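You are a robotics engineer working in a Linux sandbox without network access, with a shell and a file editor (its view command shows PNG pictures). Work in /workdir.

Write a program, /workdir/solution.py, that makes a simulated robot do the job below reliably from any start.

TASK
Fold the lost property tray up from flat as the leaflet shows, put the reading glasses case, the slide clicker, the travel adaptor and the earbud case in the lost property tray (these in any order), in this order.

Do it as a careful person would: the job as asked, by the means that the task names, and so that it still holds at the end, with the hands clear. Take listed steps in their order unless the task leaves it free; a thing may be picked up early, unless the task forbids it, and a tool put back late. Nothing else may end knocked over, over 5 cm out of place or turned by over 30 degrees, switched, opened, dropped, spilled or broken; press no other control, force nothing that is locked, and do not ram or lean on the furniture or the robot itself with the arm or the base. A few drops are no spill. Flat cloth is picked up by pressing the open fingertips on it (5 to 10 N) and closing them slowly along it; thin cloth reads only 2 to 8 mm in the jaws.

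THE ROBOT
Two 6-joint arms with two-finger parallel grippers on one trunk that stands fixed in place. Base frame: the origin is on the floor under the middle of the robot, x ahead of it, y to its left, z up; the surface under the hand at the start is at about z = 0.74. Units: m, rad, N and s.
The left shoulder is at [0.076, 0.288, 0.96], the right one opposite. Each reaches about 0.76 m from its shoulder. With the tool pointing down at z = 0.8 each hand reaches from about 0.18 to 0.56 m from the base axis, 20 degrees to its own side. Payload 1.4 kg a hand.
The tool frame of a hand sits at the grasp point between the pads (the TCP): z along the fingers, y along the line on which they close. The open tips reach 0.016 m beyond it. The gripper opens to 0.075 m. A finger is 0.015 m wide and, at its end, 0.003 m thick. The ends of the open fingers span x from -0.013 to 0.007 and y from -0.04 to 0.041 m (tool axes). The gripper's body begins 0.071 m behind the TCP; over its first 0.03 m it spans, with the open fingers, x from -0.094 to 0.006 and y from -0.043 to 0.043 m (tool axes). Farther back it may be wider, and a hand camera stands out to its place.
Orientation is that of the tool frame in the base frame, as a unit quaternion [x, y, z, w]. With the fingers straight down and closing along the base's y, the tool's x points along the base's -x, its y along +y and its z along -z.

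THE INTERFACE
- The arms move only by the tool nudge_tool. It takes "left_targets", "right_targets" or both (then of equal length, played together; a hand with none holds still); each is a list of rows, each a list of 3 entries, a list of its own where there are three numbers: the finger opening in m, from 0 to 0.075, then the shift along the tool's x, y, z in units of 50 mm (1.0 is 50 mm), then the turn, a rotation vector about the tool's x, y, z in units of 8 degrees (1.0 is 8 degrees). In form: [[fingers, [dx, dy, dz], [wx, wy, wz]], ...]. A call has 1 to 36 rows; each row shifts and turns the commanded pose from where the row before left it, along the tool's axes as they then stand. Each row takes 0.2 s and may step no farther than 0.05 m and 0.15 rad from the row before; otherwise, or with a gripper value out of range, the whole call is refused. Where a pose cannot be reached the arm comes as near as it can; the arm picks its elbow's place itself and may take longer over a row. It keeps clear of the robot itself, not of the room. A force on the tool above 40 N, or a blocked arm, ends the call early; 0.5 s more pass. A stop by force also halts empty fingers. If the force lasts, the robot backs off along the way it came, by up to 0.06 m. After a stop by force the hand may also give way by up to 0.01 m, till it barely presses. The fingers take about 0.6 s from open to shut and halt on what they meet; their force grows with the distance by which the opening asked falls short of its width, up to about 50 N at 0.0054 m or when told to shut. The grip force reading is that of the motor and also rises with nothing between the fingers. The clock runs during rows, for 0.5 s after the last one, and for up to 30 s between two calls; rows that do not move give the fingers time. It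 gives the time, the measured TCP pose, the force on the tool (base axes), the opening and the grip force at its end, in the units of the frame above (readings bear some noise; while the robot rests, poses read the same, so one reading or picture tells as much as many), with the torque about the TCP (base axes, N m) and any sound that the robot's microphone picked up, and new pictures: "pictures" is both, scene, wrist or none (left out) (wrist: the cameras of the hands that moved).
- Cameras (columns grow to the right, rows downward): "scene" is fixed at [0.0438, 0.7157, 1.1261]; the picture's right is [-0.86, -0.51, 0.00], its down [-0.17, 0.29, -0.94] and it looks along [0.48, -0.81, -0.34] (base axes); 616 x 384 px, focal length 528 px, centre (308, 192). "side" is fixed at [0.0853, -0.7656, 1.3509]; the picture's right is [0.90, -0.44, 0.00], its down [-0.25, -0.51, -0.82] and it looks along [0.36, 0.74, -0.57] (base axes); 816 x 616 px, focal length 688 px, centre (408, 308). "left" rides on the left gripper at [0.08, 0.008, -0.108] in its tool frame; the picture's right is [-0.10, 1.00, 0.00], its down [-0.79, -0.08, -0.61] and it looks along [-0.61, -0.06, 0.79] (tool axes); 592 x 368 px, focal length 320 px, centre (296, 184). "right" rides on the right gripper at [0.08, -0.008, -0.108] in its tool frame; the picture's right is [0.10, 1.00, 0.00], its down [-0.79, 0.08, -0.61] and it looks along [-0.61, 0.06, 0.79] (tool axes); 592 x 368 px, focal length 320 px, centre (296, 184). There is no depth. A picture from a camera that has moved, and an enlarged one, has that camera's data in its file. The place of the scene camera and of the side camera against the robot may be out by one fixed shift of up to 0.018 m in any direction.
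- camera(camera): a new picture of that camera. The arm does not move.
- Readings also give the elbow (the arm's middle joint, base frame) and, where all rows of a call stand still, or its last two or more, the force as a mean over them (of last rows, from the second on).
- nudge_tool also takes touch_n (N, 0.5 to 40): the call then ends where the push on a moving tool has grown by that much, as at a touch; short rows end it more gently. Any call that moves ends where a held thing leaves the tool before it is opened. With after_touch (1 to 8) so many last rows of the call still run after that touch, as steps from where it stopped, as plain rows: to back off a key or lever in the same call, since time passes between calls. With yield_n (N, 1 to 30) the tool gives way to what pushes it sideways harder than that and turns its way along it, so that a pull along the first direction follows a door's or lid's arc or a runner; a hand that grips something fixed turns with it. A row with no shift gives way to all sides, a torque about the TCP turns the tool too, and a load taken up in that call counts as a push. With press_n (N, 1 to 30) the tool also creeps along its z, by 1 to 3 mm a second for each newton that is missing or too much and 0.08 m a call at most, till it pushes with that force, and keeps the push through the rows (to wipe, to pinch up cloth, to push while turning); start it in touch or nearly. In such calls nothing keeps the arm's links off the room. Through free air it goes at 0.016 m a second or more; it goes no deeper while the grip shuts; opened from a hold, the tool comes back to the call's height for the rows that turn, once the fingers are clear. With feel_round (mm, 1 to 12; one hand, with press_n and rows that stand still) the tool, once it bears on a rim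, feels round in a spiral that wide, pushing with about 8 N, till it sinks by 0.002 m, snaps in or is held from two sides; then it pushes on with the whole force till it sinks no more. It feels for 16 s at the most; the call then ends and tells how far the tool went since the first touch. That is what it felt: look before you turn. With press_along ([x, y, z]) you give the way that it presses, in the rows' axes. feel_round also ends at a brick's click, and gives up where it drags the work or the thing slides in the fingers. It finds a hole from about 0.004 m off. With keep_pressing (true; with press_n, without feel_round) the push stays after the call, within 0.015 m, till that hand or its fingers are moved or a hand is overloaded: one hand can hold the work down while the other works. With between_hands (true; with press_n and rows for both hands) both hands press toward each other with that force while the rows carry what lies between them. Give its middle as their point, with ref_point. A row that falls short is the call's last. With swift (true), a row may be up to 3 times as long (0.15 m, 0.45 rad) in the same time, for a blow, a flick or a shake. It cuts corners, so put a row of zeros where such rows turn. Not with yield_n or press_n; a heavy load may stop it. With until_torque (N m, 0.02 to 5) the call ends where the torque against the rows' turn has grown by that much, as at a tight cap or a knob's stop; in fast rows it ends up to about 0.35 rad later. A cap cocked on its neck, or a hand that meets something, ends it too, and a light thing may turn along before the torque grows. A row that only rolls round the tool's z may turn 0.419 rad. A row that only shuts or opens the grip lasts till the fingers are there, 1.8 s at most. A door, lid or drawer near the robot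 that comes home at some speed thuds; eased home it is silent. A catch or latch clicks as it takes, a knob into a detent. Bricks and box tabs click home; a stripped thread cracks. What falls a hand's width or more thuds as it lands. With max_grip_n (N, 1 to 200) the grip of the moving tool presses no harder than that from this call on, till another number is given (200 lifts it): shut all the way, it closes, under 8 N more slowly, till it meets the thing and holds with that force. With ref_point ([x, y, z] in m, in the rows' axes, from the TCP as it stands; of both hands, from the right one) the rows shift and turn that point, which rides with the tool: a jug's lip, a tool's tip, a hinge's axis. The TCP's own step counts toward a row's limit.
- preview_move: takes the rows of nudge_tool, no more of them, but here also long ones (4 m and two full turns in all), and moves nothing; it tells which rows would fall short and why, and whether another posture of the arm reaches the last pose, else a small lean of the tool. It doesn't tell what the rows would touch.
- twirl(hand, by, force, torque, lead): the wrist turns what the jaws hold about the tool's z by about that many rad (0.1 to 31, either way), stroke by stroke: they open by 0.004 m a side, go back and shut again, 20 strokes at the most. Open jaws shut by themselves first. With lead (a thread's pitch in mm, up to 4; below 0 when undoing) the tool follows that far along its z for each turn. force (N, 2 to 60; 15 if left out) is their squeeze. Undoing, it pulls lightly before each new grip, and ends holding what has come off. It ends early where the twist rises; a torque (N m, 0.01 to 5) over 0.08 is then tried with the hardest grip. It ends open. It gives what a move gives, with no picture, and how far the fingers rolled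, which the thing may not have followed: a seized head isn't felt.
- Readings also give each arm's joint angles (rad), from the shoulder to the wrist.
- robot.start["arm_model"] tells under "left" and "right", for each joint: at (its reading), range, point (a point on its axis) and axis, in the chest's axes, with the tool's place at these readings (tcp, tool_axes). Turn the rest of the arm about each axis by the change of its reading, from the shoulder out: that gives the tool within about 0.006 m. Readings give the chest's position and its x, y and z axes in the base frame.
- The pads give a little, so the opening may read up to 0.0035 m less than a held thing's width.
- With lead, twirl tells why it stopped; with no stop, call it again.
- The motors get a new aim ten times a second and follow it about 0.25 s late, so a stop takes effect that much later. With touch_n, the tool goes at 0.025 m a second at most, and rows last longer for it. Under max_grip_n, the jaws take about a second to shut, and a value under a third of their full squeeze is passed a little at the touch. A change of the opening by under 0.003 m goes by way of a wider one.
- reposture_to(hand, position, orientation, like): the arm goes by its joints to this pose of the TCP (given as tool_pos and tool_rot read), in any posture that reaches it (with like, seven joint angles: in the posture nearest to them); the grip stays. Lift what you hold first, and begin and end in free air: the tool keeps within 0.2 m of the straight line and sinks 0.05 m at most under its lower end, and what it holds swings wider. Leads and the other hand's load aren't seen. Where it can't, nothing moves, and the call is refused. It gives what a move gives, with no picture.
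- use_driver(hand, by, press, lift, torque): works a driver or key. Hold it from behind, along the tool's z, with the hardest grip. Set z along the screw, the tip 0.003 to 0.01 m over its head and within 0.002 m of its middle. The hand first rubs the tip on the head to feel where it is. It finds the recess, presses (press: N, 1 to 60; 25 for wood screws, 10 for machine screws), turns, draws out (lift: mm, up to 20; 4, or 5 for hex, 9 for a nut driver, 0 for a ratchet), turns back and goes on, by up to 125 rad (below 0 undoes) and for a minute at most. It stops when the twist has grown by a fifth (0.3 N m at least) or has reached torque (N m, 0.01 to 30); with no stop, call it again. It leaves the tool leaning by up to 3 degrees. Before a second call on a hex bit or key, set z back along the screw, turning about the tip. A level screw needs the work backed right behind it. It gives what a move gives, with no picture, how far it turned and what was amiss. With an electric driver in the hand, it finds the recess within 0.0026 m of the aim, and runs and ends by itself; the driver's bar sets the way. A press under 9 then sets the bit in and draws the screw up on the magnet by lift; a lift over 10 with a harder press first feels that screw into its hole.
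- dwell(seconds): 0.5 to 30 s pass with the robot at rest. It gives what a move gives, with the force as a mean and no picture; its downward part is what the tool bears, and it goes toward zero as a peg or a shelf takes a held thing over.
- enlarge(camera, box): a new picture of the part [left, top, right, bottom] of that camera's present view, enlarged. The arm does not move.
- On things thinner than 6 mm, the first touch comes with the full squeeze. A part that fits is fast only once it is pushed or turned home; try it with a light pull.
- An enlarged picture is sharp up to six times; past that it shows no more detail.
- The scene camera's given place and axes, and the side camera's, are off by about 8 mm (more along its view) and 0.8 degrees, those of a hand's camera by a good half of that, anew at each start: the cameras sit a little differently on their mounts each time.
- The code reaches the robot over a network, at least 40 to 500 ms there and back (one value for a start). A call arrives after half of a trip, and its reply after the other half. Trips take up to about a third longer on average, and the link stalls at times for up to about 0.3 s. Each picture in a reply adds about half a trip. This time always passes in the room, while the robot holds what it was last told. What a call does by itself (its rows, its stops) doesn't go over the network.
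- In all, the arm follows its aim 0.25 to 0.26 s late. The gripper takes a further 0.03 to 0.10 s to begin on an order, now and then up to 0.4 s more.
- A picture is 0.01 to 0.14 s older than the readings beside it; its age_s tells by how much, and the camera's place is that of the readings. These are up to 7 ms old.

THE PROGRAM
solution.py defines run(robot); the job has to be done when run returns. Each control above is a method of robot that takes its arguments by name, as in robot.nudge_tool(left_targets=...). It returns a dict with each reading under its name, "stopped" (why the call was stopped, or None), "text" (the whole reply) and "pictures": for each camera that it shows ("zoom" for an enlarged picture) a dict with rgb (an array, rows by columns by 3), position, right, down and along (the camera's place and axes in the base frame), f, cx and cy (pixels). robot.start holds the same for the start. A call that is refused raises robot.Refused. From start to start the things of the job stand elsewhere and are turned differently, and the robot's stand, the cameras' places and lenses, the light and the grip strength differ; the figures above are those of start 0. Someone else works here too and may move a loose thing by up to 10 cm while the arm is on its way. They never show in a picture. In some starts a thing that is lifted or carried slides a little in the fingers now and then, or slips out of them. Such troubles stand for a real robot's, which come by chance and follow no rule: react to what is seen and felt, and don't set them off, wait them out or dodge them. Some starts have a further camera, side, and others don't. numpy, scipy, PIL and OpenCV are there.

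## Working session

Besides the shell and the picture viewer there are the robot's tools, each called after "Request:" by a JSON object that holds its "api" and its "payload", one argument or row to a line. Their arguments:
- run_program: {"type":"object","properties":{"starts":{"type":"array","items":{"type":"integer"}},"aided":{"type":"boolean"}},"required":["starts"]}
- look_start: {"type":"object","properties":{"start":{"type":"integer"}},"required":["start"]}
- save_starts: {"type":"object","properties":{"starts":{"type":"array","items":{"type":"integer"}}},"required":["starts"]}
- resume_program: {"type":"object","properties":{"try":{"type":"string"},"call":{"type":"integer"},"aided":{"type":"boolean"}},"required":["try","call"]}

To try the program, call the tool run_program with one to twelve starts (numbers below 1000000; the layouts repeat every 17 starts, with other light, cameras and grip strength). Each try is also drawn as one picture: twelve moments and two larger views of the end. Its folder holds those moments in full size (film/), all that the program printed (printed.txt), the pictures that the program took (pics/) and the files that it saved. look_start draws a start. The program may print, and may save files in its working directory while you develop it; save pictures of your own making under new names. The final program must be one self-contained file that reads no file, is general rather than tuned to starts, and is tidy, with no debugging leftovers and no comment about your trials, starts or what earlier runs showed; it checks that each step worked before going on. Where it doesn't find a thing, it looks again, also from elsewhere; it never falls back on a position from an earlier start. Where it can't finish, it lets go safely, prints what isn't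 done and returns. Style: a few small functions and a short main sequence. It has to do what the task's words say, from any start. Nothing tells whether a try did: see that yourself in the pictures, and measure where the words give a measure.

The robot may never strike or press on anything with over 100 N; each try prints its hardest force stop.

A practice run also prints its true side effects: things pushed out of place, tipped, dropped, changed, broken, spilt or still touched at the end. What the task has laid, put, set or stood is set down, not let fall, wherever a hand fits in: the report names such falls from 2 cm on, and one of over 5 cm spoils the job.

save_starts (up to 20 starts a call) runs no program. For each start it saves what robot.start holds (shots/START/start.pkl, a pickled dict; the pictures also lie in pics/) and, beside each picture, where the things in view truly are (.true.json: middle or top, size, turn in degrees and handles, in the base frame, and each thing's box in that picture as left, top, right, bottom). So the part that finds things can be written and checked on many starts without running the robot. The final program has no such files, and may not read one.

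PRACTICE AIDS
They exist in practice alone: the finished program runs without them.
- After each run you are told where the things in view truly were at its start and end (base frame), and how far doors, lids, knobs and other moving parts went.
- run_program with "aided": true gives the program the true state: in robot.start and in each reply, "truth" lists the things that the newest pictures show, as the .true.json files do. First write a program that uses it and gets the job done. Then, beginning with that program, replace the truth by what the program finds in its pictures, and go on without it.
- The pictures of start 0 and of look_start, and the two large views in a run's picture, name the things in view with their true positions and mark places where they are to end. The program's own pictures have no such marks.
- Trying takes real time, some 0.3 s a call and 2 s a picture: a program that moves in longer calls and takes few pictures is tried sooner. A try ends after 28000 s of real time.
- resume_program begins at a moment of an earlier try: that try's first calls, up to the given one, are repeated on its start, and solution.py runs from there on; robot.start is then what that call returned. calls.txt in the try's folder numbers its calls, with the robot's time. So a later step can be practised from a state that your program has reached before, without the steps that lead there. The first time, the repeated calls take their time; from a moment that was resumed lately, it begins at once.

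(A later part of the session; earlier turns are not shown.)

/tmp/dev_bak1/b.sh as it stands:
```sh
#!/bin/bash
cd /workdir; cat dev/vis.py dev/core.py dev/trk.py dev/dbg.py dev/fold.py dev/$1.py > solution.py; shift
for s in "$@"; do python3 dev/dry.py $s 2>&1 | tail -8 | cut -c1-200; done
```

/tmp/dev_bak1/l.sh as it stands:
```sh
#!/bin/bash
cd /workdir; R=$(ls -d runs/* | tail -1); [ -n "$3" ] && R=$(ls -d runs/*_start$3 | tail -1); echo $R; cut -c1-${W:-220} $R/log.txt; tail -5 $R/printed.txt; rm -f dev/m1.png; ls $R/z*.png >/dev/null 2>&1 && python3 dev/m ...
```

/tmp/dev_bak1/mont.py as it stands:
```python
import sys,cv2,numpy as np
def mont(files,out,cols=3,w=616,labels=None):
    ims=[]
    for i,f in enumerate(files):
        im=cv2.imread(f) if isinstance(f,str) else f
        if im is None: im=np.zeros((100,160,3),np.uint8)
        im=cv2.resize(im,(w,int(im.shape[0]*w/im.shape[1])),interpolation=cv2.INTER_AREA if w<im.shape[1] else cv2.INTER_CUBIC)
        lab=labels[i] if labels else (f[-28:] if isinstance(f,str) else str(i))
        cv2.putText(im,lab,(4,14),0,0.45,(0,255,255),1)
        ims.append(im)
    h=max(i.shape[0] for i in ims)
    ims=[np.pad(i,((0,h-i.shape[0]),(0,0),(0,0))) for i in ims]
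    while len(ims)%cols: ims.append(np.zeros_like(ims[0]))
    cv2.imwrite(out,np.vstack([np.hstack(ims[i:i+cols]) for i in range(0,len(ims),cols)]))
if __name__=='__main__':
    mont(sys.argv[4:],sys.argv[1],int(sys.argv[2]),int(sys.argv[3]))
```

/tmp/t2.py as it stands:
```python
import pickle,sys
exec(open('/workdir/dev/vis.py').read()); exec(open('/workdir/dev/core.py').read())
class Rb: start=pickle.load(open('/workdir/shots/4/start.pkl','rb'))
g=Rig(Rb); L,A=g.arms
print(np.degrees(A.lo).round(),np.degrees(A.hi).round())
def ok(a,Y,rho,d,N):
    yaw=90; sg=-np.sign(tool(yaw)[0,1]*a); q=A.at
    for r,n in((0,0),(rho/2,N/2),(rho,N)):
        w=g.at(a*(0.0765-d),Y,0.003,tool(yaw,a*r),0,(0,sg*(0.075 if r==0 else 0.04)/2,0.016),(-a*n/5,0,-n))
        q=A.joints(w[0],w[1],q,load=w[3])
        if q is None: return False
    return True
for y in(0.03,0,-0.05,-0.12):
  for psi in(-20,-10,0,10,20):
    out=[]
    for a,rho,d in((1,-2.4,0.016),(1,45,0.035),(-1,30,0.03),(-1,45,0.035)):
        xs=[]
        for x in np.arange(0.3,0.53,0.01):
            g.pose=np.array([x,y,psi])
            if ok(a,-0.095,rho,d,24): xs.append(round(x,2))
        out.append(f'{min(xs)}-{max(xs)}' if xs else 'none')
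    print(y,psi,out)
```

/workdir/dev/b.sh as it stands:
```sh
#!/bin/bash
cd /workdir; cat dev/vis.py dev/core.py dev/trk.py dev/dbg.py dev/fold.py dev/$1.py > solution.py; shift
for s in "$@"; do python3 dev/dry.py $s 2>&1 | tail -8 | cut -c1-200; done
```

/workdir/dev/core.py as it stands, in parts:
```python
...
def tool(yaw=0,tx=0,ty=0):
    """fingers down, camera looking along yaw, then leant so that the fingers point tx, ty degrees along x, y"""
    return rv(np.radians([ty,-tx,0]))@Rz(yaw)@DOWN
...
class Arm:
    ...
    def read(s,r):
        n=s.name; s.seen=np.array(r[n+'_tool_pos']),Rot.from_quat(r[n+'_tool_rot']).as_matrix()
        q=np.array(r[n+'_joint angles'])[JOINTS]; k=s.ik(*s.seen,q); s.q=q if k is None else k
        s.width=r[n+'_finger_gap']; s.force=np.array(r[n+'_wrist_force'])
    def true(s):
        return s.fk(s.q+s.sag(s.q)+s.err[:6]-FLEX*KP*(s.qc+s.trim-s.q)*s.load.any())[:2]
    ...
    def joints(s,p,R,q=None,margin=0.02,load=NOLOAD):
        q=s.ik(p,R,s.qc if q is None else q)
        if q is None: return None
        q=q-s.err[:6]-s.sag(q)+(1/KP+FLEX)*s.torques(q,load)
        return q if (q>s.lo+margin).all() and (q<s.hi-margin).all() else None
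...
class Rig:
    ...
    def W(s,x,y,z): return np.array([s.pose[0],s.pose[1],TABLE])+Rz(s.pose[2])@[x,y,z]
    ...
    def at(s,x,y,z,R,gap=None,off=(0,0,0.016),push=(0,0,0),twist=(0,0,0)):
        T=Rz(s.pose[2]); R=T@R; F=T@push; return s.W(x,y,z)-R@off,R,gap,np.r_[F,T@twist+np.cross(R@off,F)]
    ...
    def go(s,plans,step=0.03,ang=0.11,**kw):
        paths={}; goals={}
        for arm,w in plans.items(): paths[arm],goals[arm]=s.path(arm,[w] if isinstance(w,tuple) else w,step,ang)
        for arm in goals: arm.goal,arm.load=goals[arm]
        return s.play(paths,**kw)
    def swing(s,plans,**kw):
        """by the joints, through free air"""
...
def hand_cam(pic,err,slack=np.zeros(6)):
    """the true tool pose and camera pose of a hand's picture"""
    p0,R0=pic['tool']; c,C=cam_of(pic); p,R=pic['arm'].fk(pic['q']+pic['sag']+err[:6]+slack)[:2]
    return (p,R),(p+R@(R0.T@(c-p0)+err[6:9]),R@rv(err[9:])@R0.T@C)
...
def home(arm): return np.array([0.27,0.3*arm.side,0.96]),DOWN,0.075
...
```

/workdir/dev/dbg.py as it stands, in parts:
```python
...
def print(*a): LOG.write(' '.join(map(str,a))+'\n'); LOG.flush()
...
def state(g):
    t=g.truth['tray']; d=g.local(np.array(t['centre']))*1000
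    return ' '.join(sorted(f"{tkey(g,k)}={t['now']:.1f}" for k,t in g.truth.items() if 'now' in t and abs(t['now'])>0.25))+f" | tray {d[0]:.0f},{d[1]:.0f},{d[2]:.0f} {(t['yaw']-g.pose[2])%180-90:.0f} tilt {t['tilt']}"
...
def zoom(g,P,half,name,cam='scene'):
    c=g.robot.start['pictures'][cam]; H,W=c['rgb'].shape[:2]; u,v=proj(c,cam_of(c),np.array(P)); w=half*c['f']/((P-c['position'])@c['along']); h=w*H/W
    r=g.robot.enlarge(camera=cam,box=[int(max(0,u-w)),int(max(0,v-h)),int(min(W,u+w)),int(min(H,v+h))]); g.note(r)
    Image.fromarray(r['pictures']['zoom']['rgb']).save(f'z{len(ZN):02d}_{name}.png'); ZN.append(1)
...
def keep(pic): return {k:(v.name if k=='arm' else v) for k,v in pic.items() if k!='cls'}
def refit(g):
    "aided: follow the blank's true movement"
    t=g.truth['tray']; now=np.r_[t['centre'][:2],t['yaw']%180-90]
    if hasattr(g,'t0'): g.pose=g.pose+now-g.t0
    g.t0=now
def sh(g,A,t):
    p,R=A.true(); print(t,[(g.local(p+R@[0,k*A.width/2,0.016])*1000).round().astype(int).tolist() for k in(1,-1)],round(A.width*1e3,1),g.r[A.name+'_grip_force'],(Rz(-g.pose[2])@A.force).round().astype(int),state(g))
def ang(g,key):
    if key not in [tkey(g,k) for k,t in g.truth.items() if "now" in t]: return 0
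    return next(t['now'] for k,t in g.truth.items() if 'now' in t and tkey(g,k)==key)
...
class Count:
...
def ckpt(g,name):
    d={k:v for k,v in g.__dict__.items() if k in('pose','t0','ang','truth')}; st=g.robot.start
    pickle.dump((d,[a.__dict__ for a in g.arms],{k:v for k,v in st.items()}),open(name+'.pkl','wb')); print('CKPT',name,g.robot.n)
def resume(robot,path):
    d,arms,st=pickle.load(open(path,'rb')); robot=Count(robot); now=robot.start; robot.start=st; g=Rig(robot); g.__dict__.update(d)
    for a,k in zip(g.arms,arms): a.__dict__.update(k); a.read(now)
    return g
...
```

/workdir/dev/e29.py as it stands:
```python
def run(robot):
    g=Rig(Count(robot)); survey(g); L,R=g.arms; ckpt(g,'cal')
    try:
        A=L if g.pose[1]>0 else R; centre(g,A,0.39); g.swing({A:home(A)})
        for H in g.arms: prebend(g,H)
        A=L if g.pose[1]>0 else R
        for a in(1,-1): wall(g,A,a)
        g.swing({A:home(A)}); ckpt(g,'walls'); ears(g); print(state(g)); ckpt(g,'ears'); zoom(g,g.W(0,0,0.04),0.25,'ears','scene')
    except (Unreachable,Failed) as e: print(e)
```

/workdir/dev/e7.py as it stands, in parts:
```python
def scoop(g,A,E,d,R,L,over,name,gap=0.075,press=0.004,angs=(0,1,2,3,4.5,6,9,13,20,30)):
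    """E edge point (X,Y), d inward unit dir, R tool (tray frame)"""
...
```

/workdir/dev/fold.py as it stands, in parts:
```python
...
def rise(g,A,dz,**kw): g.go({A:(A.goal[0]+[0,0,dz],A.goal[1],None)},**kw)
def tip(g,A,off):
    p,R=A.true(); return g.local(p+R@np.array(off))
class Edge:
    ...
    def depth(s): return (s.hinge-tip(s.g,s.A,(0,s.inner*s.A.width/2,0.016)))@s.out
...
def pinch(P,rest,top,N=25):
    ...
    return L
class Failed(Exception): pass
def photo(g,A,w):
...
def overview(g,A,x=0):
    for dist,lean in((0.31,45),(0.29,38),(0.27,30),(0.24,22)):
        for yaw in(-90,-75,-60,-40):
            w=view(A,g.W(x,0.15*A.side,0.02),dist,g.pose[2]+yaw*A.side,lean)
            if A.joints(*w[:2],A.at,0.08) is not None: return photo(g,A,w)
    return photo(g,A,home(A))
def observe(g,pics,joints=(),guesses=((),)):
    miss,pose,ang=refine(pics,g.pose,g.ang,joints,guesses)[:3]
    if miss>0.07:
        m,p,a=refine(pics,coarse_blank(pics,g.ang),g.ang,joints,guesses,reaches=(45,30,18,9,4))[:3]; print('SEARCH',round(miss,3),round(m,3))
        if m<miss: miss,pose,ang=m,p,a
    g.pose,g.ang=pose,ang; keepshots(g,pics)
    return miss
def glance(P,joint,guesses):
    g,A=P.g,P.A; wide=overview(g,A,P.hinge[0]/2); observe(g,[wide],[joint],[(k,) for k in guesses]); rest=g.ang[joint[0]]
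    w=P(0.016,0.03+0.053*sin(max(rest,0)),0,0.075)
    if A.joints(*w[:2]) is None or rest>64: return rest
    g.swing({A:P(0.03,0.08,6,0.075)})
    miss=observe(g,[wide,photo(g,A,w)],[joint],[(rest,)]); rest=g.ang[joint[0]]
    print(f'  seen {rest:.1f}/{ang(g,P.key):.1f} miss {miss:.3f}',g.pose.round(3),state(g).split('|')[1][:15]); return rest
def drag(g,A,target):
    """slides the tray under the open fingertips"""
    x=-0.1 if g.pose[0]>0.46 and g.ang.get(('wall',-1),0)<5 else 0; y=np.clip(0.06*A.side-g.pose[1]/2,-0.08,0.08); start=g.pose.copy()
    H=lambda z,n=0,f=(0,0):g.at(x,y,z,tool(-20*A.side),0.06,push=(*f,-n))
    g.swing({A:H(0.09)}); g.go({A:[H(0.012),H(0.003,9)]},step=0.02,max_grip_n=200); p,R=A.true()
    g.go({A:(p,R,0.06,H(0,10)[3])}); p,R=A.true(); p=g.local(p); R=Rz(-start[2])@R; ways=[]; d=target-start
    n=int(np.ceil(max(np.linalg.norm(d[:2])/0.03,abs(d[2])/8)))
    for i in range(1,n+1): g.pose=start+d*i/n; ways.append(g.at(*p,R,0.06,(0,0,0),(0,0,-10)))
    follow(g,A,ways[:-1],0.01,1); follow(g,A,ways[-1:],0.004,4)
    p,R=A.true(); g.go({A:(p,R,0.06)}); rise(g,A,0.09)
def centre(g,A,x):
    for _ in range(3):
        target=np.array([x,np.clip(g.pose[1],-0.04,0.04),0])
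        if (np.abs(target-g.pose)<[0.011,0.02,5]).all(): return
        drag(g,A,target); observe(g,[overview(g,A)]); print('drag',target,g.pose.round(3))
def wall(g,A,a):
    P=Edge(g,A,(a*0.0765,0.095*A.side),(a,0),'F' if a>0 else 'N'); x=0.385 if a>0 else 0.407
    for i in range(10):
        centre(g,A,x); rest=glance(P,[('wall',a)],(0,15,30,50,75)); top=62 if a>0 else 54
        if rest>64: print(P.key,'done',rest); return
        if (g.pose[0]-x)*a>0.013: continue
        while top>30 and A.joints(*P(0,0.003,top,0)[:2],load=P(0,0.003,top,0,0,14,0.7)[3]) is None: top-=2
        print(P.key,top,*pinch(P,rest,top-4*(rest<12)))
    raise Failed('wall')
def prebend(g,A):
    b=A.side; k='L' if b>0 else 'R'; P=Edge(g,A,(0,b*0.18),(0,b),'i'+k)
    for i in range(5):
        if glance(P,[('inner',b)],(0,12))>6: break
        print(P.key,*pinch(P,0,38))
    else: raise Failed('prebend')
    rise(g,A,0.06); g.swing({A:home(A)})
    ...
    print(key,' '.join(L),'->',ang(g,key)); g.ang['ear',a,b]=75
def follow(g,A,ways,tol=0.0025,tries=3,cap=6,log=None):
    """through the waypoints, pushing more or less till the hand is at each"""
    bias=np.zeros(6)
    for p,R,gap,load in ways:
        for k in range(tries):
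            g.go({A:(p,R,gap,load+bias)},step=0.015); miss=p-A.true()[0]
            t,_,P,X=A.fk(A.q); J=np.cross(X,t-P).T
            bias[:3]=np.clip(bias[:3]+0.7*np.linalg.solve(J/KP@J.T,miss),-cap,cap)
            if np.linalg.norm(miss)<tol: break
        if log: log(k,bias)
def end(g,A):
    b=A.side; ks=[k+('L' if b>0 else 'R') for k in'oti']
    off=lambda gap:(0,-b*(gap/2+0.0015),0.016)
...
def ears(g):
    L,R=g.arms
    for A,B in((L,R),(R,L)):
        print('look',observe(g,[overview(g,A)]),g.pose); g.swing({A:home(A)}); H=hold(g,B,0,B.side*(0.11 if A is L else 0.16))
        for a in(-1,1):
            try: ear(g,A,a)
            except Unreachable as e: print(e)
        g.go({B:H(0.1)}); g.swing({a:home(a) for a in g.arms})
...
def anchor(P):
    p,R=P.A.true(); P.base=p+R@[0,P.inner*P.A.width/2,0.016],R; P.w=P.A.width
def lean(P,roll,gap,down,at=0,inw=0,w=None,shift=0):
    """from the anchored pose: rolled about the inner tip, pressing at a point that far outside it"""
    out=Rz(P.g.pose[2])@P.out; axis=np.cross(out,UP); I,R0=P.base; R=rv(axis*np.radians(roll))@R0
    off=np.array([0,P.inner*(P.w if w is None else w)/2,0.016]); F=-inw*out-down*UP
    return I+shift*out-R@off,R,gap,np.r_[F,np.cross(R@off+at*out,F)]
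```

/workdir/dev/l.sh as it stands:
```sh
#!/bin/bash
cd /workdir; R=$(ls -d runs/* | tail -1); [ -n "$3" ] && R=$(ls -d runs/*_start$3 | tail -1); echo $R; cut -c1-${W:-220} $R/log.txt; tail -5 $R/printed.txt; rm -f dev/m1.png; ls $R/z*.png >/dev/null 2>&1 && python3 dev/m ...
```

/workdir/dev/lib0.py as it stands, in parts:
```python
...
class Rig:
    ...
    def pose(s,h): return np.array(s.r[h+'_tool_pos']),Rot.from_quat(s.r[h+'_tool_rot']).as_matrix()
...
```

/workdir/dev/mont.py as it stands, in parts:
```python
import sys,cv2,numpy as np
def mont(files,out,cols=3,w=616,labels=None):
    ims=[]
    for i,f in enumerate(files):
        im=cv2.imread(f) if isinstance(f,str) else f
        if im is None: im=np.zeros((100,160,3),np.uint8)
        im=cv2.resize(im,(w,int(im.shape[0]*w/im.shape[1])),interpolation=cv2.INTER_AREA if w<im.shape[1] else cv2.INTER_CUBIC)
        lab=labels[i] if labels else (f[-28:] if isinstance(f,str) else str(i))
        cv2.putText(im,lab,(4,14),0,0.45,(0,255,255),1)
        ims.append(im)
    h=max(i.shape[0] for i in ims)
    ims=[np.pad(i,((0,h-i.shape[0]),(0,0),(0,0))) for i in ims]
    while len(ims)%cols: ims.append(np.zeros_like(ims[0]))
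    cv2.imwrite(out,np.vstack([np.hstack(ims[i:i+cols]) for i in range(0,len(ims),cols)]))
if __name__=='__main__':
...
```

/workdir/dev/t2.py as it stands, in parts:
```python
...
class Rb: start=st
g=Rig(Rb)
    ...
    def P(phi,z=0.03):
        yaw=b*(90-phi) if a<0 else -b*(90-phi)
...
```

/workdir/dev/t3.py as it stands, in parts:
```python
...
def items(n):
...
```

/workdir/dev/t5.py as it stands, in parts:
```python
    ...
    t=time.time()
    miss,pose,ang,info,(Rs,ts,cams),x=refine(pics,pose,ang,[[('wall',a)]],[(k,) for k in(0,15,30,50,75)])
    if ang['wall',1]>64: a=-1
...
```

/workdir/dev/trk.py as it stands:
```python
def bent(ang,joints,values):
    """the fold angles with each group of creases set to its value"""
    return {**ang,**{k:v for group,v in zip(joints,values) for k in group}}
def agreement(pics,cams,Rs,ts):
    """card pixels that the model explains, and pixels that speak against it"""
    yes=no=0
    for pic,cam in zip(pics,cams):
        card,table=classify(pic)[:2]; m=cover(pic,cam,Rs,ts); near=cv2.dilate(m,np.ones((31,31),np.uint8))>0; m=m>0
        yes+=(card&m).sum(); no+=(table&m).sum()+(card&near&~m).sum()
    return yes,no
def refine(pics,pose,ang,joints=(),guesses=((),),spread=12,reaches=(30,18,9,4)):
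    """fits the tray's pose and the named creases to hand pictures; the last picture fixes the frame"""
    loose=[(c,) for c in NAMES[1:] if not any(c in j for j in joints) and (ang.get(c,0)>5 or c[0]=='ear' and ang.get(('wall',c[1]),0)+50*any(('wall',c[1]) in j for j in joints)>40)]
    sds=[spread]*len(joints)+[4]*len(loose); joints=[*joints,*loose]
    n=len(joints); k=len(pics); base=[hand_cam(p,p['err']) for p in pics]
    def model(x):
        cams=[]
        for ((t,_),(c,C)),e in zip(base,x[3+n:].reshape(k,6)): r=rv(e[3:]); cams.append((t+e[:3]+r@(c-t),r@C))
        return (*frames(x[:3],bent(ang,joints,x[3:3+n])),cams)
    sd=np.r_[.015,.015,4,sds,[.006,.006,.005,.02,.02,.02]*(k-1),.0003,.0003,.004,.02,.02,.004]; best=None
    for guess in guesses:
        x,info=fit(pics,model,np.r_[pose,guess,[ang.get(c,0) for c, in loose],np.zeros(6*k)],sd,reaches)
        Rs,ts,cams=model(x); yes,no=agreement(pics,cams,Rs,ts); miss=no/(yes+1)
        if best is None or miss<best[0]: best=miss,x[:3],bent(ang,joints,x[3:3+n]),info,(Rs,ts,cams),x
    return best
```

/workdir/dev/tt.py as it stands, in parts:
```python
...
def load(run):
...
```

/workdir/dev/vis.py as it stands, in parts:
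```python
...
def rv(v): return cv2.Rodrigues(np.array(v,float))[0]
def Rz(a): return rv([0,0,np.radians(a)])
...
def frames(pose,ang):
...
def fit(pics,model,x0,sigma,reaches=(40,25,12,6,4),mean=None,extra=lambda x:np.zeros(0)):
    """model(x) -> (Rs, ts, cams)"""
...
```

View /workdir/dev/m1.png

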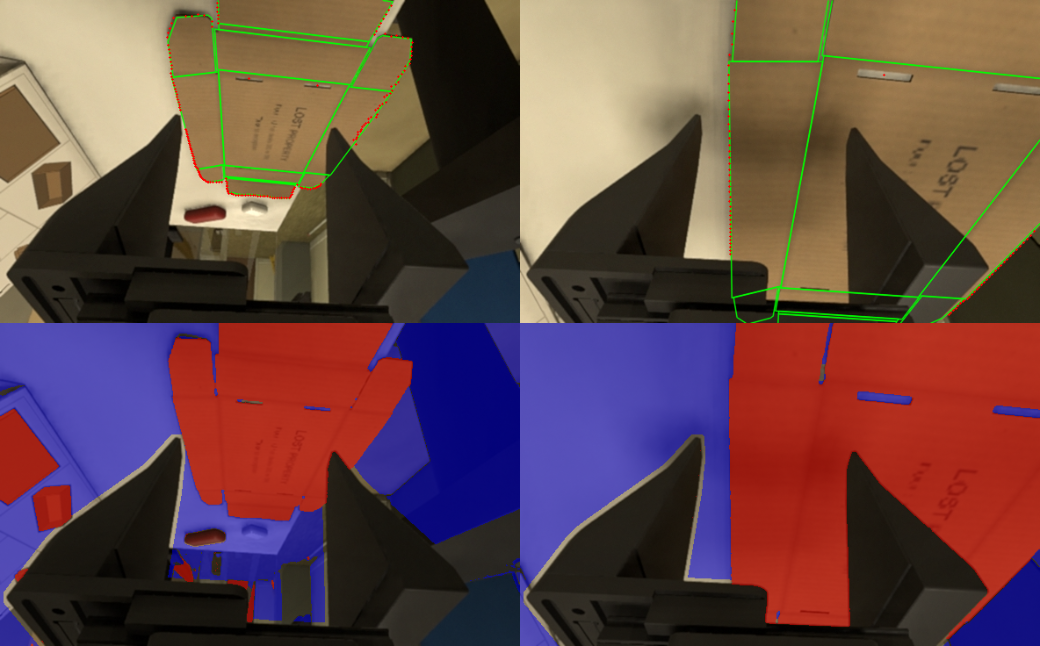

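```bash
cd /workdir; python3 - <<'E'
s=open('dev/trk.py').read()
a=s.index('def refine')
s=s[:a]+'''def refit(pics,pose,ang,joints,spread,reaches):
    """fits the tray's pose and its creases to hand pictures; the last picture fixes the frame"""
    loose=[c for c in NAMES[1:] if c not in joints and (ang.get(c,0)>5 or c[0]=='ear' and ang.get(('wall',c[1]),0)>55)]
    free=[*joints,*loose]; n=len(free); k=len(pics); base=[hand_cam(p,p['err']) for p in pics]
    folds=lambda x:{**ang,**dict(zip(free,x[3:]))}
    def model(x):
        cams=[]
        for ((t,_),(c,C)),e in zip(base,x[3+n:].reshape(k,6)): r=rv(e[3:]); cams.append((t+e[:3]+r@(c-t),r@C))
        return (*frames(x[:3],folds(x)),cams)
    sd=np.r_[.015,.015,4,[spread]*len(joints),[4]*len(loose),[.006,.006,.005,.02,.02,.02]*(k-1),.0003,.0003,.004,.02,.02,.004]
    x,info=fit(pics,model,np.r_[pose,[ang.get(c,0) for c in free],np.zeros(6*k)],sd,reaches)
    Rs,ts,cams=model(x); yes,no=agreement(pics,cams,Rs,ts)
    return no/(yes+1),x[:3],folds(x),info,(Rs,ts,cams),x
def refine(pics,pose,ang,joints=(),guesses=((),),spread=12,reaches=(30,18,9,4)):
    return min((refit(pics,pose,{**ang,**dict(zip(joints,k))},joints,spread,reaches) for k in guesses),key=lambda r:r[0])
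'''
a=s.index('def bent'); b=s.index('def agreement'); s=s[:a]+s[b:]
open('dev/trk.py','w').write(s)
s=open('dev/dbg.py').read(); a=s.index('def refit'); b=s.index('def sh('); open('dev/dbg.py','w').write(s[:a]+s[b:])
s=open('dev/t5.py').read().replace("[[('wall',a)]]","[('wall',a)]"); open('dev/t5.py','w').write(s)
s=open('dev/fold.py').read()
s=s.replace("rest=g.ang[joint[0]]","rest=g.ang[joint]").replace("glance(P,[('wall',a)],","glance(P,('wall',a),").replace("glance(P,[('inner',b)],","glance(P,('inner',b),")
s=s.replace("""    follow(g,A,ways[:-1],0.01,1); follow(g,A,ways[-1:],0.004,4)
""","""    way=ways[-1][0]-A.true()[0]; bias=follow(g,A,ways[:-1],0.01,1,10,np.r_[3*way/np.linalg.norm(way),0,0,0]); follow(g,A,ways[-1:],0.004,6,10,bias,lambda k,b:print('  drag',k,b[:3].round(1),((ways[-1][0]-A.true()[0])*1e3).round()))
""")
s=s.replace("def follow(g,A,ways,tol=0.0025,tries=3,cap=6,log=None):","def follow(g,A,ways,tol=0.0025,tries=3,cap=6,bias=NOLOAD,log=None):").replace("    bias=np.zeros(6)\n    for p,R,gap,load in ways:","    bias=bias.copy()\n    for p,R,gap,load in ways:")
s=s.replace("        if log: log(k,bias)\n","        if log: log(k,bias)\n    return bias\n")
s=s.replace("""        drag(g,A,target); observe(g,[overview(g,A)]); print('drag',target,g.pose.round(3))
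""","""        drag(g,A,target); observe(g,[overview(g,A)]); print('drag',target,g.pose.round(3))
    if abs(target[0]-g.pose[0])>0.013: raise Failed('drag')
""")
s=s.replace("for i in range(10):\n        centre","for i in range(7):\n        centre")
open('dev/fold.py','w').write(s)
E
python3 dev/t5.py 040 9 20 | cut -c1-150; dev/b.sh e29
```

```text
9 1 0.025 [391.  -37.9  -0.5] {'iL': (12, 12), 'iR': (14, 11)} 0.2
10 1 0.027 [389.6 -36.4  -0.2] {'iL': (12, 12), 'iR': (13, 11)} 0.2
11 2 0.019 [390.  -38.   -0.3] {'iL': (12, 12), 'iR': (13, 11)} 0.3
12 1 0.026 [398.7 -37.8   0. ] {'iL': (15, 12), 'F': (14, 7), 'iR': (14, 11)} 0.2
13 2 0.021 [396.4 -38.5   0.2] {'iL': (16, 12), 'F': (16, 7), 'iR': (14, 11)} 0.3
14 1 0.025 [402.  -37.2   0.4] {'iL': (13, 12), 'F': (30, 29), 'iR': (15, 11)} 0.2
15 2 0.018 [402.7 -38.4   0.4] {'iL': (13, 12), 'F': (32, 29), 'iR': (15, 11)} 0.3
16 1 0.022 [390.1 -36.1  -0. ] {'iL': (12, 12), 'F': (28, 29), 'iR': (15, 11)} 0.2
17 1 0.023 [388.4 -35.4   0.2] {'iL': (12, 12), 'F': (29, 29), 'iR': (14, 11)} 0.2
18 2 0.017 [390.2 -38.4   0. ] {'iL': (13, 12), 'F': (32, 29), 'iR': (13, 11)} 0.3
19 1 0.052 [395.5 -33.2   0. ] {'iL': (13, 12), 'eFL': (0, -10), 'F': (81, 80), 'iR': (15, 11), 'eFR': (-3, -10)} 0.2
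```

Request:
{"api": "run_program", "payload": {
  "starts": [4],
  "aided": true
}}

```text
start 4: the program ran to its end; ended at 424 s after 275 calls; force stops 6, the hardest at 43 N; side effects: lost tray back is still touched; picture: runs/041_start4/film.png
truly, at the start (base frame, m): lost property tray middle [0.401, -0.001, 0.741], turned 97.0 degrees; reading glasses case middle [0.439, 0.33, 0.756], turned -54.0 degrees; lost property tray inside top [0.397, -0.002, 0.743], turned 97.0 degrees; slide clicker middle [0.426, -0.485, 0.75], turned 120.0 degrees; travel adaptor middle [0.309, -0.352, 0.759], turned -102.0 degrees; earbud case middle [0.292, 0.314, 0.752], turned 23.0 degrees; lost property tray right back ear middle [0.282, 0.14, 0.741], turned to 0.0 degrees (shut 90.0, open 0.0); lost property tray right outer wall middle [0.384, 0.148, 0.741], turned to 0.0 degrees (shut 90.0, open 0.0); lost property tray right wall top middle [0.38, 0.177, 0.741], turned to 0.0 degrees (shut 90.0, open 0.0); lost property tray right inner wall middle [0.377, 0.207, 0.741], turned to 0.0 degrees (shut 90.0, open 0.0); lost property tray back wall middle [0.299, -0.013, 0.741], turned to 0.0 degrees (shut 90.0, open 0.0); lost property tray right front ear middle [0.485, 0.164, 0.741], turned to 0.0 degrees (shut 90.0, open 0.0); lost property tray left back ear middle [0.318, -0.166, 0.741], turned to 0.0 degrees (shut 90.0, open 0.0); lost property tray front wall middle [0.504, 0.011, 0.741], turned to 0.0 degrees (shut 90.0, open 0.0); lost property tray left wall top middle [0.422, -0.18, 0.741], turned to 0.0 degrees (shut 90.0, open 0.0); lost property tray left outer wall middle [0.419, -0.15, 0.741], turned to 0.0 degrees (shut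 90.0, open 0.0)
truly, at the end (base frame, m): lost property tray middle [0.538, 0.056, 0.741], turned 93.0 degrees; reading glasses case middle [0.439, 0.33, 0.756], turned -54.0 degrees; lost property tray inside top [0.534, 0.055, 0.743], turned 93.0 degrees; slide clicker middle [0.426, -0.485, 0.75], turned 120.0 degrees; travel adaptor middle [0.309, -0.352, 0.759], turned -102.0 degrees; earbud case middle [0.292, 0.314, 0.752], turned 23.0 degrees; lost property tray left back ear middle [0.446, -0.103, 0.753], turned to 0.2 degrees (shut 90.0, open 0.0); lost property tray back wall middle [0.438, 0.051, 0.753], turned to 26.6 degrees (shut 90.0, open 0.0); lost property tray left outer wall middle [0.545, -0.094, 0.742], turned to 0.1 degrees (shut 90.0, open 0.0); lost property tray left wall top middle [0.546, -0.124, 0.742], turned to 0.2 degrees (shut 90.0, open 0.0); lost property tray left inner wall middle [0.548, -0.153, 0.747], turned to 10.6 degrees (shut 90.0, open 0.0); lost property tray left front ear middle [0.63, -0.095, 0.766], turned to -4.7 degrees (shut 90.0, open 0.0); lost property tray front wall middle [0.62, 0.059, 0.768], turned to 77.7 degrees (shut 90.0, open 0.0); lost property tray right back ear middle [0.432, 0.205, 0.753], turned to -0.0 degrees (shut 90.0, open 0.0); lost property tray right outer wall middle [0.531, 0.205, 0.742], turned to 0.0 degrees (shut 90.0, open 0.0); card tray leaflet middle [0.728, -0.107, 0.873], turned -86.0 degrees
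truly, parts that move: lost property tray right back ear turns from 90 (shut) to 0 (open) degrees: 0 at the start, 0 to 0.2 on the way, -0 at the end; lost property tray right outer wall turns from 90 (shut) to 0 (open) degrees: 0 at the start, -0.2 to 0.5 on the way, 0 at the end; lost property tray right wall top turns from 90 (shut) to 0 (open) degrees: 0 at the start, 0 to 14.2 on the way, 3.8 at the end; lost property tray right inner wall turns from 90 (shut) to 0 (open) degrees: 0 at the start, -0.4 to 29.4 on the way, 8.8 at the end; lost property tray back wall turns from 90 (shut) to 0 (open) degrees: 0 at the start, 0 to 59.6 on the way, 26.6 at the end; lost property tray right front ear turns from 90 (shut) to 0 (open) degrees: 0 at the start, -18.4 to 0.2 on the way, -7.5 at the end; lost property tray left back ear turns from 90 (shut) to 0 (open) degrees: 0 at the start, 0 to 0.3 on the way, 0.2 at the end; lost property tray front wall turns from 90 (shut) to 0 (open) degrees: 0 at the start, 0 to 147.5 on the way, 77.7 at the end
```

```bash
cd /workdir; dev/l.sh 2 500
```

```text
runs/041_start4
CAL [ 0.3918 -0.0026  7.1043] 1452 1626 0.2 [2, 2]
CKPT cal 13
  drag 0 [-3.2 -0.2  0.1] [-2. -0.  0.]
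drag [ 0.39   -0.0026  0.    ] [ 0.39  -0.003  6.613]
  drag 0 [-3.  -0.2 -0.2] [-1. -1. -1.]
drag [ 0.39   -0.0026  0.    ] [ 0.387 -0.004  5.807]
  drag 0 [-2.9 -0.   0.1] [1. 0. 0.]
drag [ 0.39   -0.0042  0.    ] [ 0.386 -0.004  5.633]
  seen 1.9/0.0 miss 0.023 [ 0.386 -0.003  6.047]  tray 9,1,1 -1 
iL -0/62/13 -0/62/13 6/62/11 12/60/10 19/53/16 29/53/13
  seen 15.0/8.7 miss 0.023 [0.385 0.002 5.901]  tray 10,-0,2 -
  seen 2.1/0.0 miss 0.016 [0.384 0.001 5.758]  tray 11,1,2 -1
iR 0/60/0 -0/58/14 5/58/12 10/57/9 22/53/15 33/52/10
  seen 14.1/10.6 miss 0.016 [ 0.386 -0.004  5.363]  tray 9,-0,2 -0
  drag 0 [-3.  -0.1 -0.2] [-0. -1. -1.]
drag [ 0.385  -0.0036  0.    ] [ 0.383 -0.006  4.808]
  seen 0.2/0.1 miss 0.009 [ 0.381 -0.005  4.848]  tray 11,-0,1 0
F 62 0/60/0 0/50/18 8/50/16 0/29/0
  seen -0.2/0.3 miss 0.009 [ 0.388 -0.005  5.469]  tray 11,-0,1 -
F 62 0/59/0 0/52/10 9/52/9 19/51/14 29/50/17 39/50/17 49/49/16 57/49/15
  drag 0 [-3.2 -0.2  0.1] [-2. -2. -0.]
drag [ 0.385  -0.0048  0.    ] [ 0.385 -0.015  4.75 ]
  seen 28.0/23.2 miss 0.009 [ 0.389 -0.006  5.17 ]  tray 9,1,1 -0 
STOP the arm was blocked (hand on s []
STOP the arm was blocked (hand on s []
STOP the force on the tool passed i []
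F 62 24/69/15 39/66/10 52/62/8 53/47/6 67/43/6 c77/31/8 c127/4/6 131/2/60 top148/3/60
  drag 0 [-3.3  0.3 -0. ] [-3. -0. -0.]
drag [ 0.385  -0.0057  0.    ] [0.38  0.001 1.415]
F done 79.43314993516623
  drag 4 [ 7.4  1.2 -1.5] [ 3.  2. -0.]
drag [ 0.407  -0.0024  0.    ] [ 0.402 -0.004  3.505]
  seen 1.5/1.0 miss 0.016 [ 0.399 -0.     3.633]  tray 11,-2,1 -
N 44 1/60/1 1/53/14 10/52/12 20/52/9 7/36/0
  seen 8.4/7.3 miss 0.015 [0.388 0.    3.077]  tray 12,-2,1 -
  drag 4 [ 8.1  0.8 -1.6] [1. 3. 0.]
drag [0.407  0.0002 0.    ] [ 0.401 -0.004  2.951]
  seen 10.2/7.4 miss 0.014 [ 0.4  -0.    3.07]  tray 11,-2,1 -
N 44 8/56/17 17/55/13 28/54/10 34/49/16 44/49/17
  seen 17.3/15.7 miss 0.014 [0.4   0.    3.393]  tray 11,-2,1 -
STOP the force on the tool passed i []
STOP the force on the tool passed i []
STOP the force on the tool passed i []
N 44 16/52/1 25/51/13 35/51/10 44/48/16 54/48/15 58/45/8 c58/35/7 c60/26/10
  seen 27.3/26.5 miss 0.015 [ 0.447  0.011 -1.391]  tray 12,0,1 -1
STOP the force on the tool passed i []
STOP the force on the tool passed i []
right hand cannot reach [ 0.412 -0.065  0.766]
```

```bash
cd /workdir; cat dev/t2.py | head -14; cat > dev/t9.py <<'E'
exec(open('/workdir/dev/t2.py').read().split('for psi in')[0])
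np.set_printoptions(precision=2,suppress=True); L,R=g.arms; print(L.lo,L.hi)
def rng(P,d):
    out=[]
    for sg in(-1,1):
        r=0; q=P.A.joints(*P(d if sg<0 else 0,0.003,0,0)[:2],P.A.at)
        while q is not None and abs(r)<75:
            r+=2*sg; q=P.A.joints(*P(d if sg<0 else 0,0.003,r,0)[:2],q,0.04)
        out.append(r-2*sg)
    return out
for a in(1,-1):
  for Y in(0.095,0.04,-0.04):
    print('wall',a,'Y',Y)
    for x in(0.36,0.385,0.41,0.44,0.47):
        row=[]
        for y,psi in((0,0),(0,8),(0,-8),(0.05,0),(-0.05,0)):
            g.pose=np.array([x,y,psi]); row.append(rng(Edge(g,L,(a*0.0765,Y),(a,0),''),-0.03))
        print(x,row)
E
python3 dev/t9.py
```

```text
exec(open('/workdir/dev/tt.py').read()); exec(open('/workdir/dev/fold.py').read())
st=pickle.load(open('/workdir/shots/4/start.pkl','rb'))
class Rb: start=st
g=Rig(Rb)
def ok(A,ways):
    q=A.at
    for w in ways:
        q=A.joints(w[0],w[1],q,0.04,w[3])
        if q is None: return False
    return True
def walltop(A,a):
    P=Edge(g,A,(a*0.0765,0.095*A.side),(a,0),'')
    if not ok(A,[P(0.014,0.07,-2.4,0.075),P(0.014,0.003,-2.4,0.075,down=24,M=-0.7)]): return 0
    top=0
[-2.58 -1.54  0.03 -1.54  0.03 -2.06] [3.02 2.06 3.05 1.54 3.11 2.06]
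wall 1 Y 0.095
0.36 [[-14, 74], [-18, 74], [-10, 72], [-18, 70], [-8, 74]]
0.385 [[-8, 74], [-12, 74], [-4, 74], [-12, 70], [-2, 74]]
0.41 [[-2, 74], [-6, 74], [0, 74], [-8, 72], [2, 74]]
0.44 [[2, 74], [0, 74], [2, 74], [-2, 74], [2, -2]]
0.47 [[2, -2], [2, -2], [2, -2], [2, 74], [2, -2]]
wall 1 Y 0.04
0.36 [[-6, 74], [-10, 74], [-4, 74], [-12, 74], [2, 74]]
0.385 [[0, 74], [-4, 74], [2, 74], [-8, 74], [2, -2]]
0.41 [[2, 74], [2, 74], [2, 74], [-2, 74], [2, -2]]
0.44 [[2, -2], [2, -2], [2, -2], [2, 74], [2, -2]]
0.47 [[2, -2], [2, -2], [2, -2], [2, -2], [2, -2]]
wall 1 Y -0.04
0.36 [[2, -2], [2, -2], [2, -2], [-2, 74], [2, -2]]
0.385 [[2, -2], [2, -2], [2, -2], [2, 74], [2, -2]]
0.41 [[2, -2], [2, -2], [2, -2], [2, -2], [2, -2]]
0.44 [[2, -2], [2, -2], [2, -2], [2, -2], [2, -2]]
0.47 [[2, -2], [2, -2], [2, -2], [2, -2], [2, -2]]
wall -1 Y 0.095
0.36 [[-74, 44], [-74, 50], [-74, 42], [-74, 48], [-74, 40]]
0.385 [[-74, 40], [-74, 44], [-70, 38], [-74, 44], [-74, 36]]
0.41 [[-74, 36], [-74, 40], [-68, 34], [-72, 40], [-74, 32]]
0.44 [[-74, 32], [-74, 34], [-66, 28], [-68, 34], [-74, 26]]
0.47 [[-74, 26], [-74, 30], [-66, 24], [-68, 30], [-74, 22]]
wall -1 Y 0.04
0.36 [[-74, 40], [-74, 44], [-74, 38], [-74, 44], [-74, 34]]
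0.385 [[-74, 36], [-74, 40], [-74, 34], [-74, 40], [-74, 30]]
0.41 [[-74, 32], [-74, 34], [-74, 30], [-74, 36], [-74, 26]]
0.44 [[-74, 26], [-74, 28], [-74, 26], [-74, 32], [-74, 20]]
0.47 [[-74, 22], [-74, 22], [-74, 20], [-74, 26], [-74, 14]]
wall -1 Y -0.04
0.36 [[-74, 30], [-74, 30], [-74, 30], [-74, 38], [-74, 18]]
0.385 [[-74, 26], [-74, 26], [-74, 26], [-74, 32], [-74, 14]]
0.41 [[-74, 20], [-74, 20], [-74, 22], [-74, 28], [-74, 8]]
0.44 [[-74, 14], [-74, 12], [-74, 16], [-74, 22], [-74, 2]]
0.47 [[-74, 8], [-74, 4], [-74, 12], [-74, 18], [-74, -2]]
```

```bash
cd /workdir; python3 - <<'E'
s=open('dev/fold.py').read()
s=s.replace("class Failed","""def scoop(P,rest,top,r0=-28):
    g,A=P.g,P.A; B=lambda:f"{ang(g,P.key):.0f}/{A.width*1e3:.0f}/{g.r[A.name+'_grip_force']:.0f}/{(-P.depth()*1e3):.0f},{tip(g,A,(0,0,0.016))[2]*1e3:.0f}"
    O=lambda s,z,gap,down=0:P(-s,z,r0,gap,-gap,down)
    e=0.053*cos(rest); L=[]
    g.swing({A:O(e+0.022,0.06,0.075)},max_grip_n=30); g.go({A:[O(e+0.016,0.03,0.075),O(e+0.012,0.002,0.075)]},step=0.015); L.append(B())
    for s,gap in((e-0.004,0.06),(e-0.016,0.045),(e-0.022,0.03),(0.018,0.02),(0.012,0.01),(0.006,0)):
        g.go({A:O(s,0.002,gap,4)},hold=1,step=0.01); L.append(B())
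    g.go({A:O(0.004,0.002,0,8)},hold=3); L.append(B())
    if 0.001<A.width<0.01: L+=crease(P,r0,top)
    g.go({A:P(0.02,0.012,-5,0.05)},hold=2,max_grip_n=200); rise(g,A,0.06)
    return L
def crease(P,r,top):
    g,A=P.g,P.A; B=lambda:f"{ang(g,P.key):.0f}/{A.width*1e3:.0f}/{g.r[A.name+'_grip_force']:.0f}/{(-P.depth()*1e3):.0f},{tip(g,A,(0,0,0.016))[2]*1e3:.0f}"
    L=[]
    while r<top:
        anchor(P); step=min(16,top-r); r+=step
        base=P.base[0]; P.base=base,P(0,0,r-step,0)[1]
        g.go({A:lean(P,step,0,12,0.03+0.0006*r)},max_grip_n=200,ang=0.07); L.append(B())
    anchor(P); P.base=P.base[0],P(0,0,r,0)[1]
    g.go({A:[lean(P,10-r,0,8,0.02),lean(P,-10-r,0,4)]}); L.append(B())
    return L
class Failed""")
s=s.replace("        print(P.key,top,*pinch(P,rest,top-4*(rest<12)))","        ckpt(g,P.key+str(i))\n        print(P.key,top,*(scoop(P,rest,top) if a<0 and rest>14 else pinch(P,rest,top-4*(rest<12))))")
s=s.replace("tool(-20*A.side),0.06,push","tool(-20*A.side),0.075,push").replace("g.go({A:(p,R,0.06,H(0,10)[3])})","g.go({A:(p,R,0.075,H(0,16)[3])})").replace("g.at(*p,R,0.06,(0,0,0),(0,0,-10))","g.at(*p,R,0.075,(0,0,0),(0,0,-16))").replace("g.go({A:(p,R,0.06)}); rise","g.go({A:(p,R,0.075)}); rise")
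s=s.replace("way=ways[-1][0]-A.true()[0]; bias=follow(g,A,ways[:-1],0.01,1,10,np.r_[3*way/np.linalg.norm(way),0,0,0])","way=Rz(0)@[*d[:2],0]; bias=follow(g,A,ways[:-1],0.01,1,12,np.r_[6*way/max(np.linalg.norm(way),0.012),0,0,np.clip(0.06*d[2],-0.3,0.3)])").replace("0.004,6,10,bias","0.004,6,12,bias")
open('dev/fold.py','w').write(s)
s=open('dev/dbg.py').read()
s=s.replace("pickle.dump((d,[a.__dict__ for a in g.arms],{k:v for k,v in st.items()}),open(name+'.pkl','wb')); print('CKPT',name,g.robot.n)","pickle.dump((d,[a.__dict__ for a in g.arms],{k:v for k,v in st.items() if k!='pictures' or name=='cal'},g.robot.n),open(name+'.pkl','wb')); print('CKPT',name,g.robot.n)")
s=s.replace("d,arms,st=pickle.load(open(path,'rb')); robot=Count(robot); now=robot.start; robot.start=st;","d,arms,st,*n=pickle.load(open(path,'rb')); robot=Count(robot); robot.n=n[0] if n else 13; now=robot.start; robot.start=dict(st,pictures=pickle.load(open(CAL,'rb'))[2]['pictures']);")
s=s.replace("def resume(","CAL='/workdir/runs/041_start4/cal.pkl'\ndef resume(")
open('dev/dbg.py','w').write(s)
open('dev/e30.py','w').write('''def run(robot):
    g=resume(robot,CAL); L,R=g.arms
    try:
        A=L if g.pose[1]>0 else R; centre(g,A,0.39); g.swing({A:home(A)})
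        for H in g.arms: prebend(g,H)
        A=L if g.pose[1]>0 else R
        for a in(1,-1): wall(g,A,a)
        g.swing({A:home(A)}); ckpt(g,'walls'); ears(g); print(state(g)); ckpt(g,'ears'); zoom(g,g.W(0,0,0.04),0.25,'ears','scene')
    except (Unreachable,Failed) as e: print(e)
''')
E
dev/b.sh e30
```

```text
(no output)
```

Request:
{"api": "resume_program", "payload": {
  "try": "041_start4",
  "call": 13,
  "aided": true
}}

```text
start 4: the program ran to its end; ended at 478 s after 298 calls; force stops 1, the hardest at 40 N; side effects: none; picture: runs/042_start4/film.png
truly, at the start (base frame, m): lost property tray middle [0.401, -0.001, 0.741], turned 97.0 degrees; reading glasses case middle [0.439, 0.33, 0.756], turned -54.0 degrees; lost property tray inside top [0.397, -0.002, 0.743], turned 97.0 degrees; slide clicker middle [0.426, -0.485, 0.75], turned 120.0 degrees; travel adaptor middle [0.309, -0.352, 0.759], turned -102.0 degrees; earbud case middle [0.292, 0.314, 0.752], turned 23.0 degrees; lost property tray right back ear middle [0.282, 0.14, 0.741], turned to 0.0 degrees (shut 90.0, open 0.0); lost property tray right outer wall middle [0.384, 0.148, 0.741], turned to 0.0 degrees (shut 90.0, open 0.0); lost property tray right wall top middle [0.38, 0.177, 0.741], turned to 0.0 degrees (shut 90.0, open 0.0); lost property tray right inner wall middle [0.377, 0.207, 0.741], turned to 0.0 degrees (shut 90.0, open 0.0); lost property tray back wall middle [0.299, -0.013, 0.741], turned to 0.0 degrees (shut 90.0, open 0.0); lost property tray right front ear middle [0.485, 0.164, 0.741], turned to 0.0 degrees (shut 90.0, open 0.0); lost property tray left back ear middle [0.318, -0.166, 0.741], turned to 0.0 degrees (shut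 90.0, open 0.0); lost property tray front wall middle [0.504, 0.011, 0.741], turned to 0.0 degrees (shut 90.0, open 0.0); lost property tray left wall top middle [0.422, -0.18, 0.741], turned to 0.0 degrees (shut 90.0, open 0.0); lost property tray left outer wall middle [0.419, -0.15, 0.741], turned to 0.0 degrees (shut 90.0, open 0.0)
truly, at the end (base frame, m): lost property tray middle [0.375, 0.015, 0.741], turned 91.0 degrees; reading glasses case middle [0.439, 0.33, 0.756], turned -54.0 degrees; lost property tray inside top [0.371, 0.014, 0.743], turned 91.0 degrees; slide clicker middle [0.426, -0.485, 0.75], turned 120.0 degrees; travel adaptor middle [0.309, -0.352, 0.759], turned -102.0 degrees; earbud case middle [0.292, 0.314, 0.752], turned 23.0 degrees; lost property tray left front ear middle [0.478, -0.138, 0.747], turned to 1.0 degrees (shut 90.0, open 0.0); lost property tray front wall middle [0.477, 0.016, 0.747], turned to 11.0 degrees (shut 90.0, open 0.0); lost property tray left outer wall middle [0.377, -0.135, 0.742], turned to 0.6 degrees (shut 90.0, open 0.0); lost property tray left wall top middle [0.378, -0.165, 0.742], turned to 0.9 degrees (shut 90.0, open 0.0); lost property tray left inner wall middle [0.378, -0.194, 0.748], turned to 10.5 degrees (shut 90.0, open 0.0); lost property tray left back ear middle [0.275, -0.141, 0.742], turned to 0.2 degrees (shut 90.0, open 0.0); lost property tray back wall middle [0.272, 0.013, 0.742], turned to 0.8 degrees (shut 90.0, open 0.0); card tray leaflet middle [0.706, -0.111, 0.873], turned -80.0 degrees; lost property tray right inner wall middle [0.371, 0.223, 0.748], turned to 12.9 degrees (shut 90.0, open 0.0); lost property tray right back ear middle [0.27, 0.167, 0.742], turned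 to 0.1 degrees (shut 90.0, open 0.0)
truly, parts that move: lost property tray right back ear turns from 90 (shut) to 0 (open) degrees: 0 at the start, 0 to 0.2 on the way, 0.1 at the end; lost property tray right outer wall turns from 90 (shut) to 0 (open) degrees: 0 at the start, -0.6 to 0.9 on the way, 0.2 at the end; lost property tray right wall top turns from 90 (shut) to 0 (open) degrees: 0 at the start, -0.8 to 11.1 on the way, -0 at the end; lost property tray right inner wall turns from 90 (shut) to 0 (open) degrees: 0 at the start, -0.1 to 36.9 on the way, 12.9 at the end; lost property tray back wall turns from 90 (shut) to 0 (open) degrees: 0 at the start, 0 to 1 on the way, 0.8 at the end; lost property tray right front ear turns from 90 (shut) to 0 (open) degrees: 0 at the start, 0 to 0.2 on the way, 0.1 at the end; lost property tray left back ear turns from 90 (shut) to 0 (open) degrees: 0 at the start, 0 to 0.3 on the way, 0.2 at the end; lost property tray front wall turns from 90 (shut) to 0 (open) degrees: 0 at the start, 0 to 47.8 on the way, 11 at the end
```

```bash
cd /workdir; dev/l.sh 2 500
```

```text
runs/042_start4
  drag 5 [-4.7  0.1  1. ] [-6. -1. -0.]
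drag [ 0.39   -0.0026  0.    ] [ 0.393 -0.004  6.879]
  drag 5 [-5.  -0.1  1. ] [-6. -1. -0.]
drag [ 0.39   -0.0036  0.    ] [ 0.392 -0.004  6.73 ]
  drag 5 [-4.7  1.5  0.2] [-5.  2. -0.]
drag [ 0.39  -0.004  0.   ] [ 0.393 -0.003  6.617]
  seen 2.3/-0.0 miss 0.023 [ 0.393 -0.002  7.028]  tray 8,0,1 -1 
iL -0/60/8 -0/60/9 6/60/16 11/59/12 22/51/10 37/47/17
  seen 13.2/12.9 miss 0.021 [0.392 0.001 6.872]  tray 9,-1,2 -1
  seen 1.6/-0.0 miss 0.019 [0.391 0.001 6.744]  tray 10,-0,2 -
iR -0/61/12 -0/61/12 5/60/9 11/59/10 23/52/15 33/52/11
  seen 13.6/10.5 miss 0.016 [ 0.392 -0.002  6.507]  tray 10,0,2 -1
  drag 5 [-7.   0.4  0.5] [-3. -0.  0.]
drag [ 0.385  -0.0025  0.    ] [ 0.387 -0.002  5.545]
  drag 0 [-1.3  0.1  0. ] [-4. -0. -0.]
drag [ 0.385  -0.0019  0.    ] [ 0.387 -0.002  5.477]
  drag 0 [-1.2  0.2 -0.1] [-3.  1. -1.]
drag [ 0.385  -0.0018  0.    ] [ 0.386 -0.001  5.495]
  seen -0.0/0.1 miss 0.010 [ 0.385 -0.     5.539]  tray 10,0,1 -1
CKPT F0 131
F 62 0/59/0 0/54/15 9/54/14 20/54/11 9/38/0
  drag 0 [-0.4  0.2  0. ] [-2.  1.  0.]
drag [ 0.385  -0.0001  0.    ] [ 0.385 -0.004  5.887]
  drag 0 [-0.4  0.2  0.1] [-3.  1.  0.]
drag [ 0.385  -0.0042  0.    ] [ 0.386 -0.004  5.849]
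  drag 0 [-0.9  0.2  0. ] [-4.  1. -0.]
drag [ 0.385  -0.0041  0.    ] [ 0.387 -0.004  5.782]
  seen 10.3/8.9 miss 0.011 [ 0.39  -0.     5.887]  tray 10,0,1 0 
CKPT F1 172
STOP the arm was blocked (hand on s []
F 62 9/66/12 18/61/11 30/59/10 32/49/13 13/12/0
  drag 5 [-6.5  0.7  0.8] [-3. -1.  0.]
drag [ 0.385  -0.0002  0.    ] [0.381 0.    4.666]
  seen 18.7/12.5 miss 0.009 [0.38  0.002 4.621]  tray 10,0,1 -1
CKPT F2 203
STOP the arm was blocked; the comma []
STOP the arm was blocked (hand on s []
STOP the arm was blocked (hand on s []
F 62 13/73/16 28/71/16 41/68/10 37/49/17 22/44/0 c22/0/0 c21/0/0
  seen 24.0/20.7 miss 0.009 [0.357 0.004 4.669]  tray 12,-1,1 -
CKPT F3 224
STOP the force on the tool passed i []
STOP the arm was blocked (hand on s []
F 62 19/72/15 34/70/13 48/66/10 27/52/0 c27/0/0 c27/0/0
  drag 4 [10.4  1.5 -0.9] [-2.  3. -0.]
drag [0.385 0.004 0.   ] [0.377 0.006 2.642]
  seen 29.6/26.9 miss 0.009 [0.376 0.008 2.669]  tray 10,1,1 -1
CKPT F4 255
F 62 -0/67/8 11/35/0 11/4/0 c11/0/39 c11/0/40
  seen 17.8/11.4 miss 0.009 [0.377 0.01  2.299]  tray 9,1,1 -0 
CKPT F5 274
STOP the arm was blocked; the comma []
STOP the arm was blocked (hand on s []
STOP the arm was blocked (hand on s []
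F 62 13/71/13 27/70/16 40/67/10 45/56/3 19/46/0 c19/0/0 c19/0/0
  seen 23.2/17.1 miss 0.009 [0.364 0.012 1.076]  tray 9,2,1 -0 
CKPT F6 295
F 62 -0/62/7 11/40/0 11/8/0 c11/0/0 c11/0/0
wall
```

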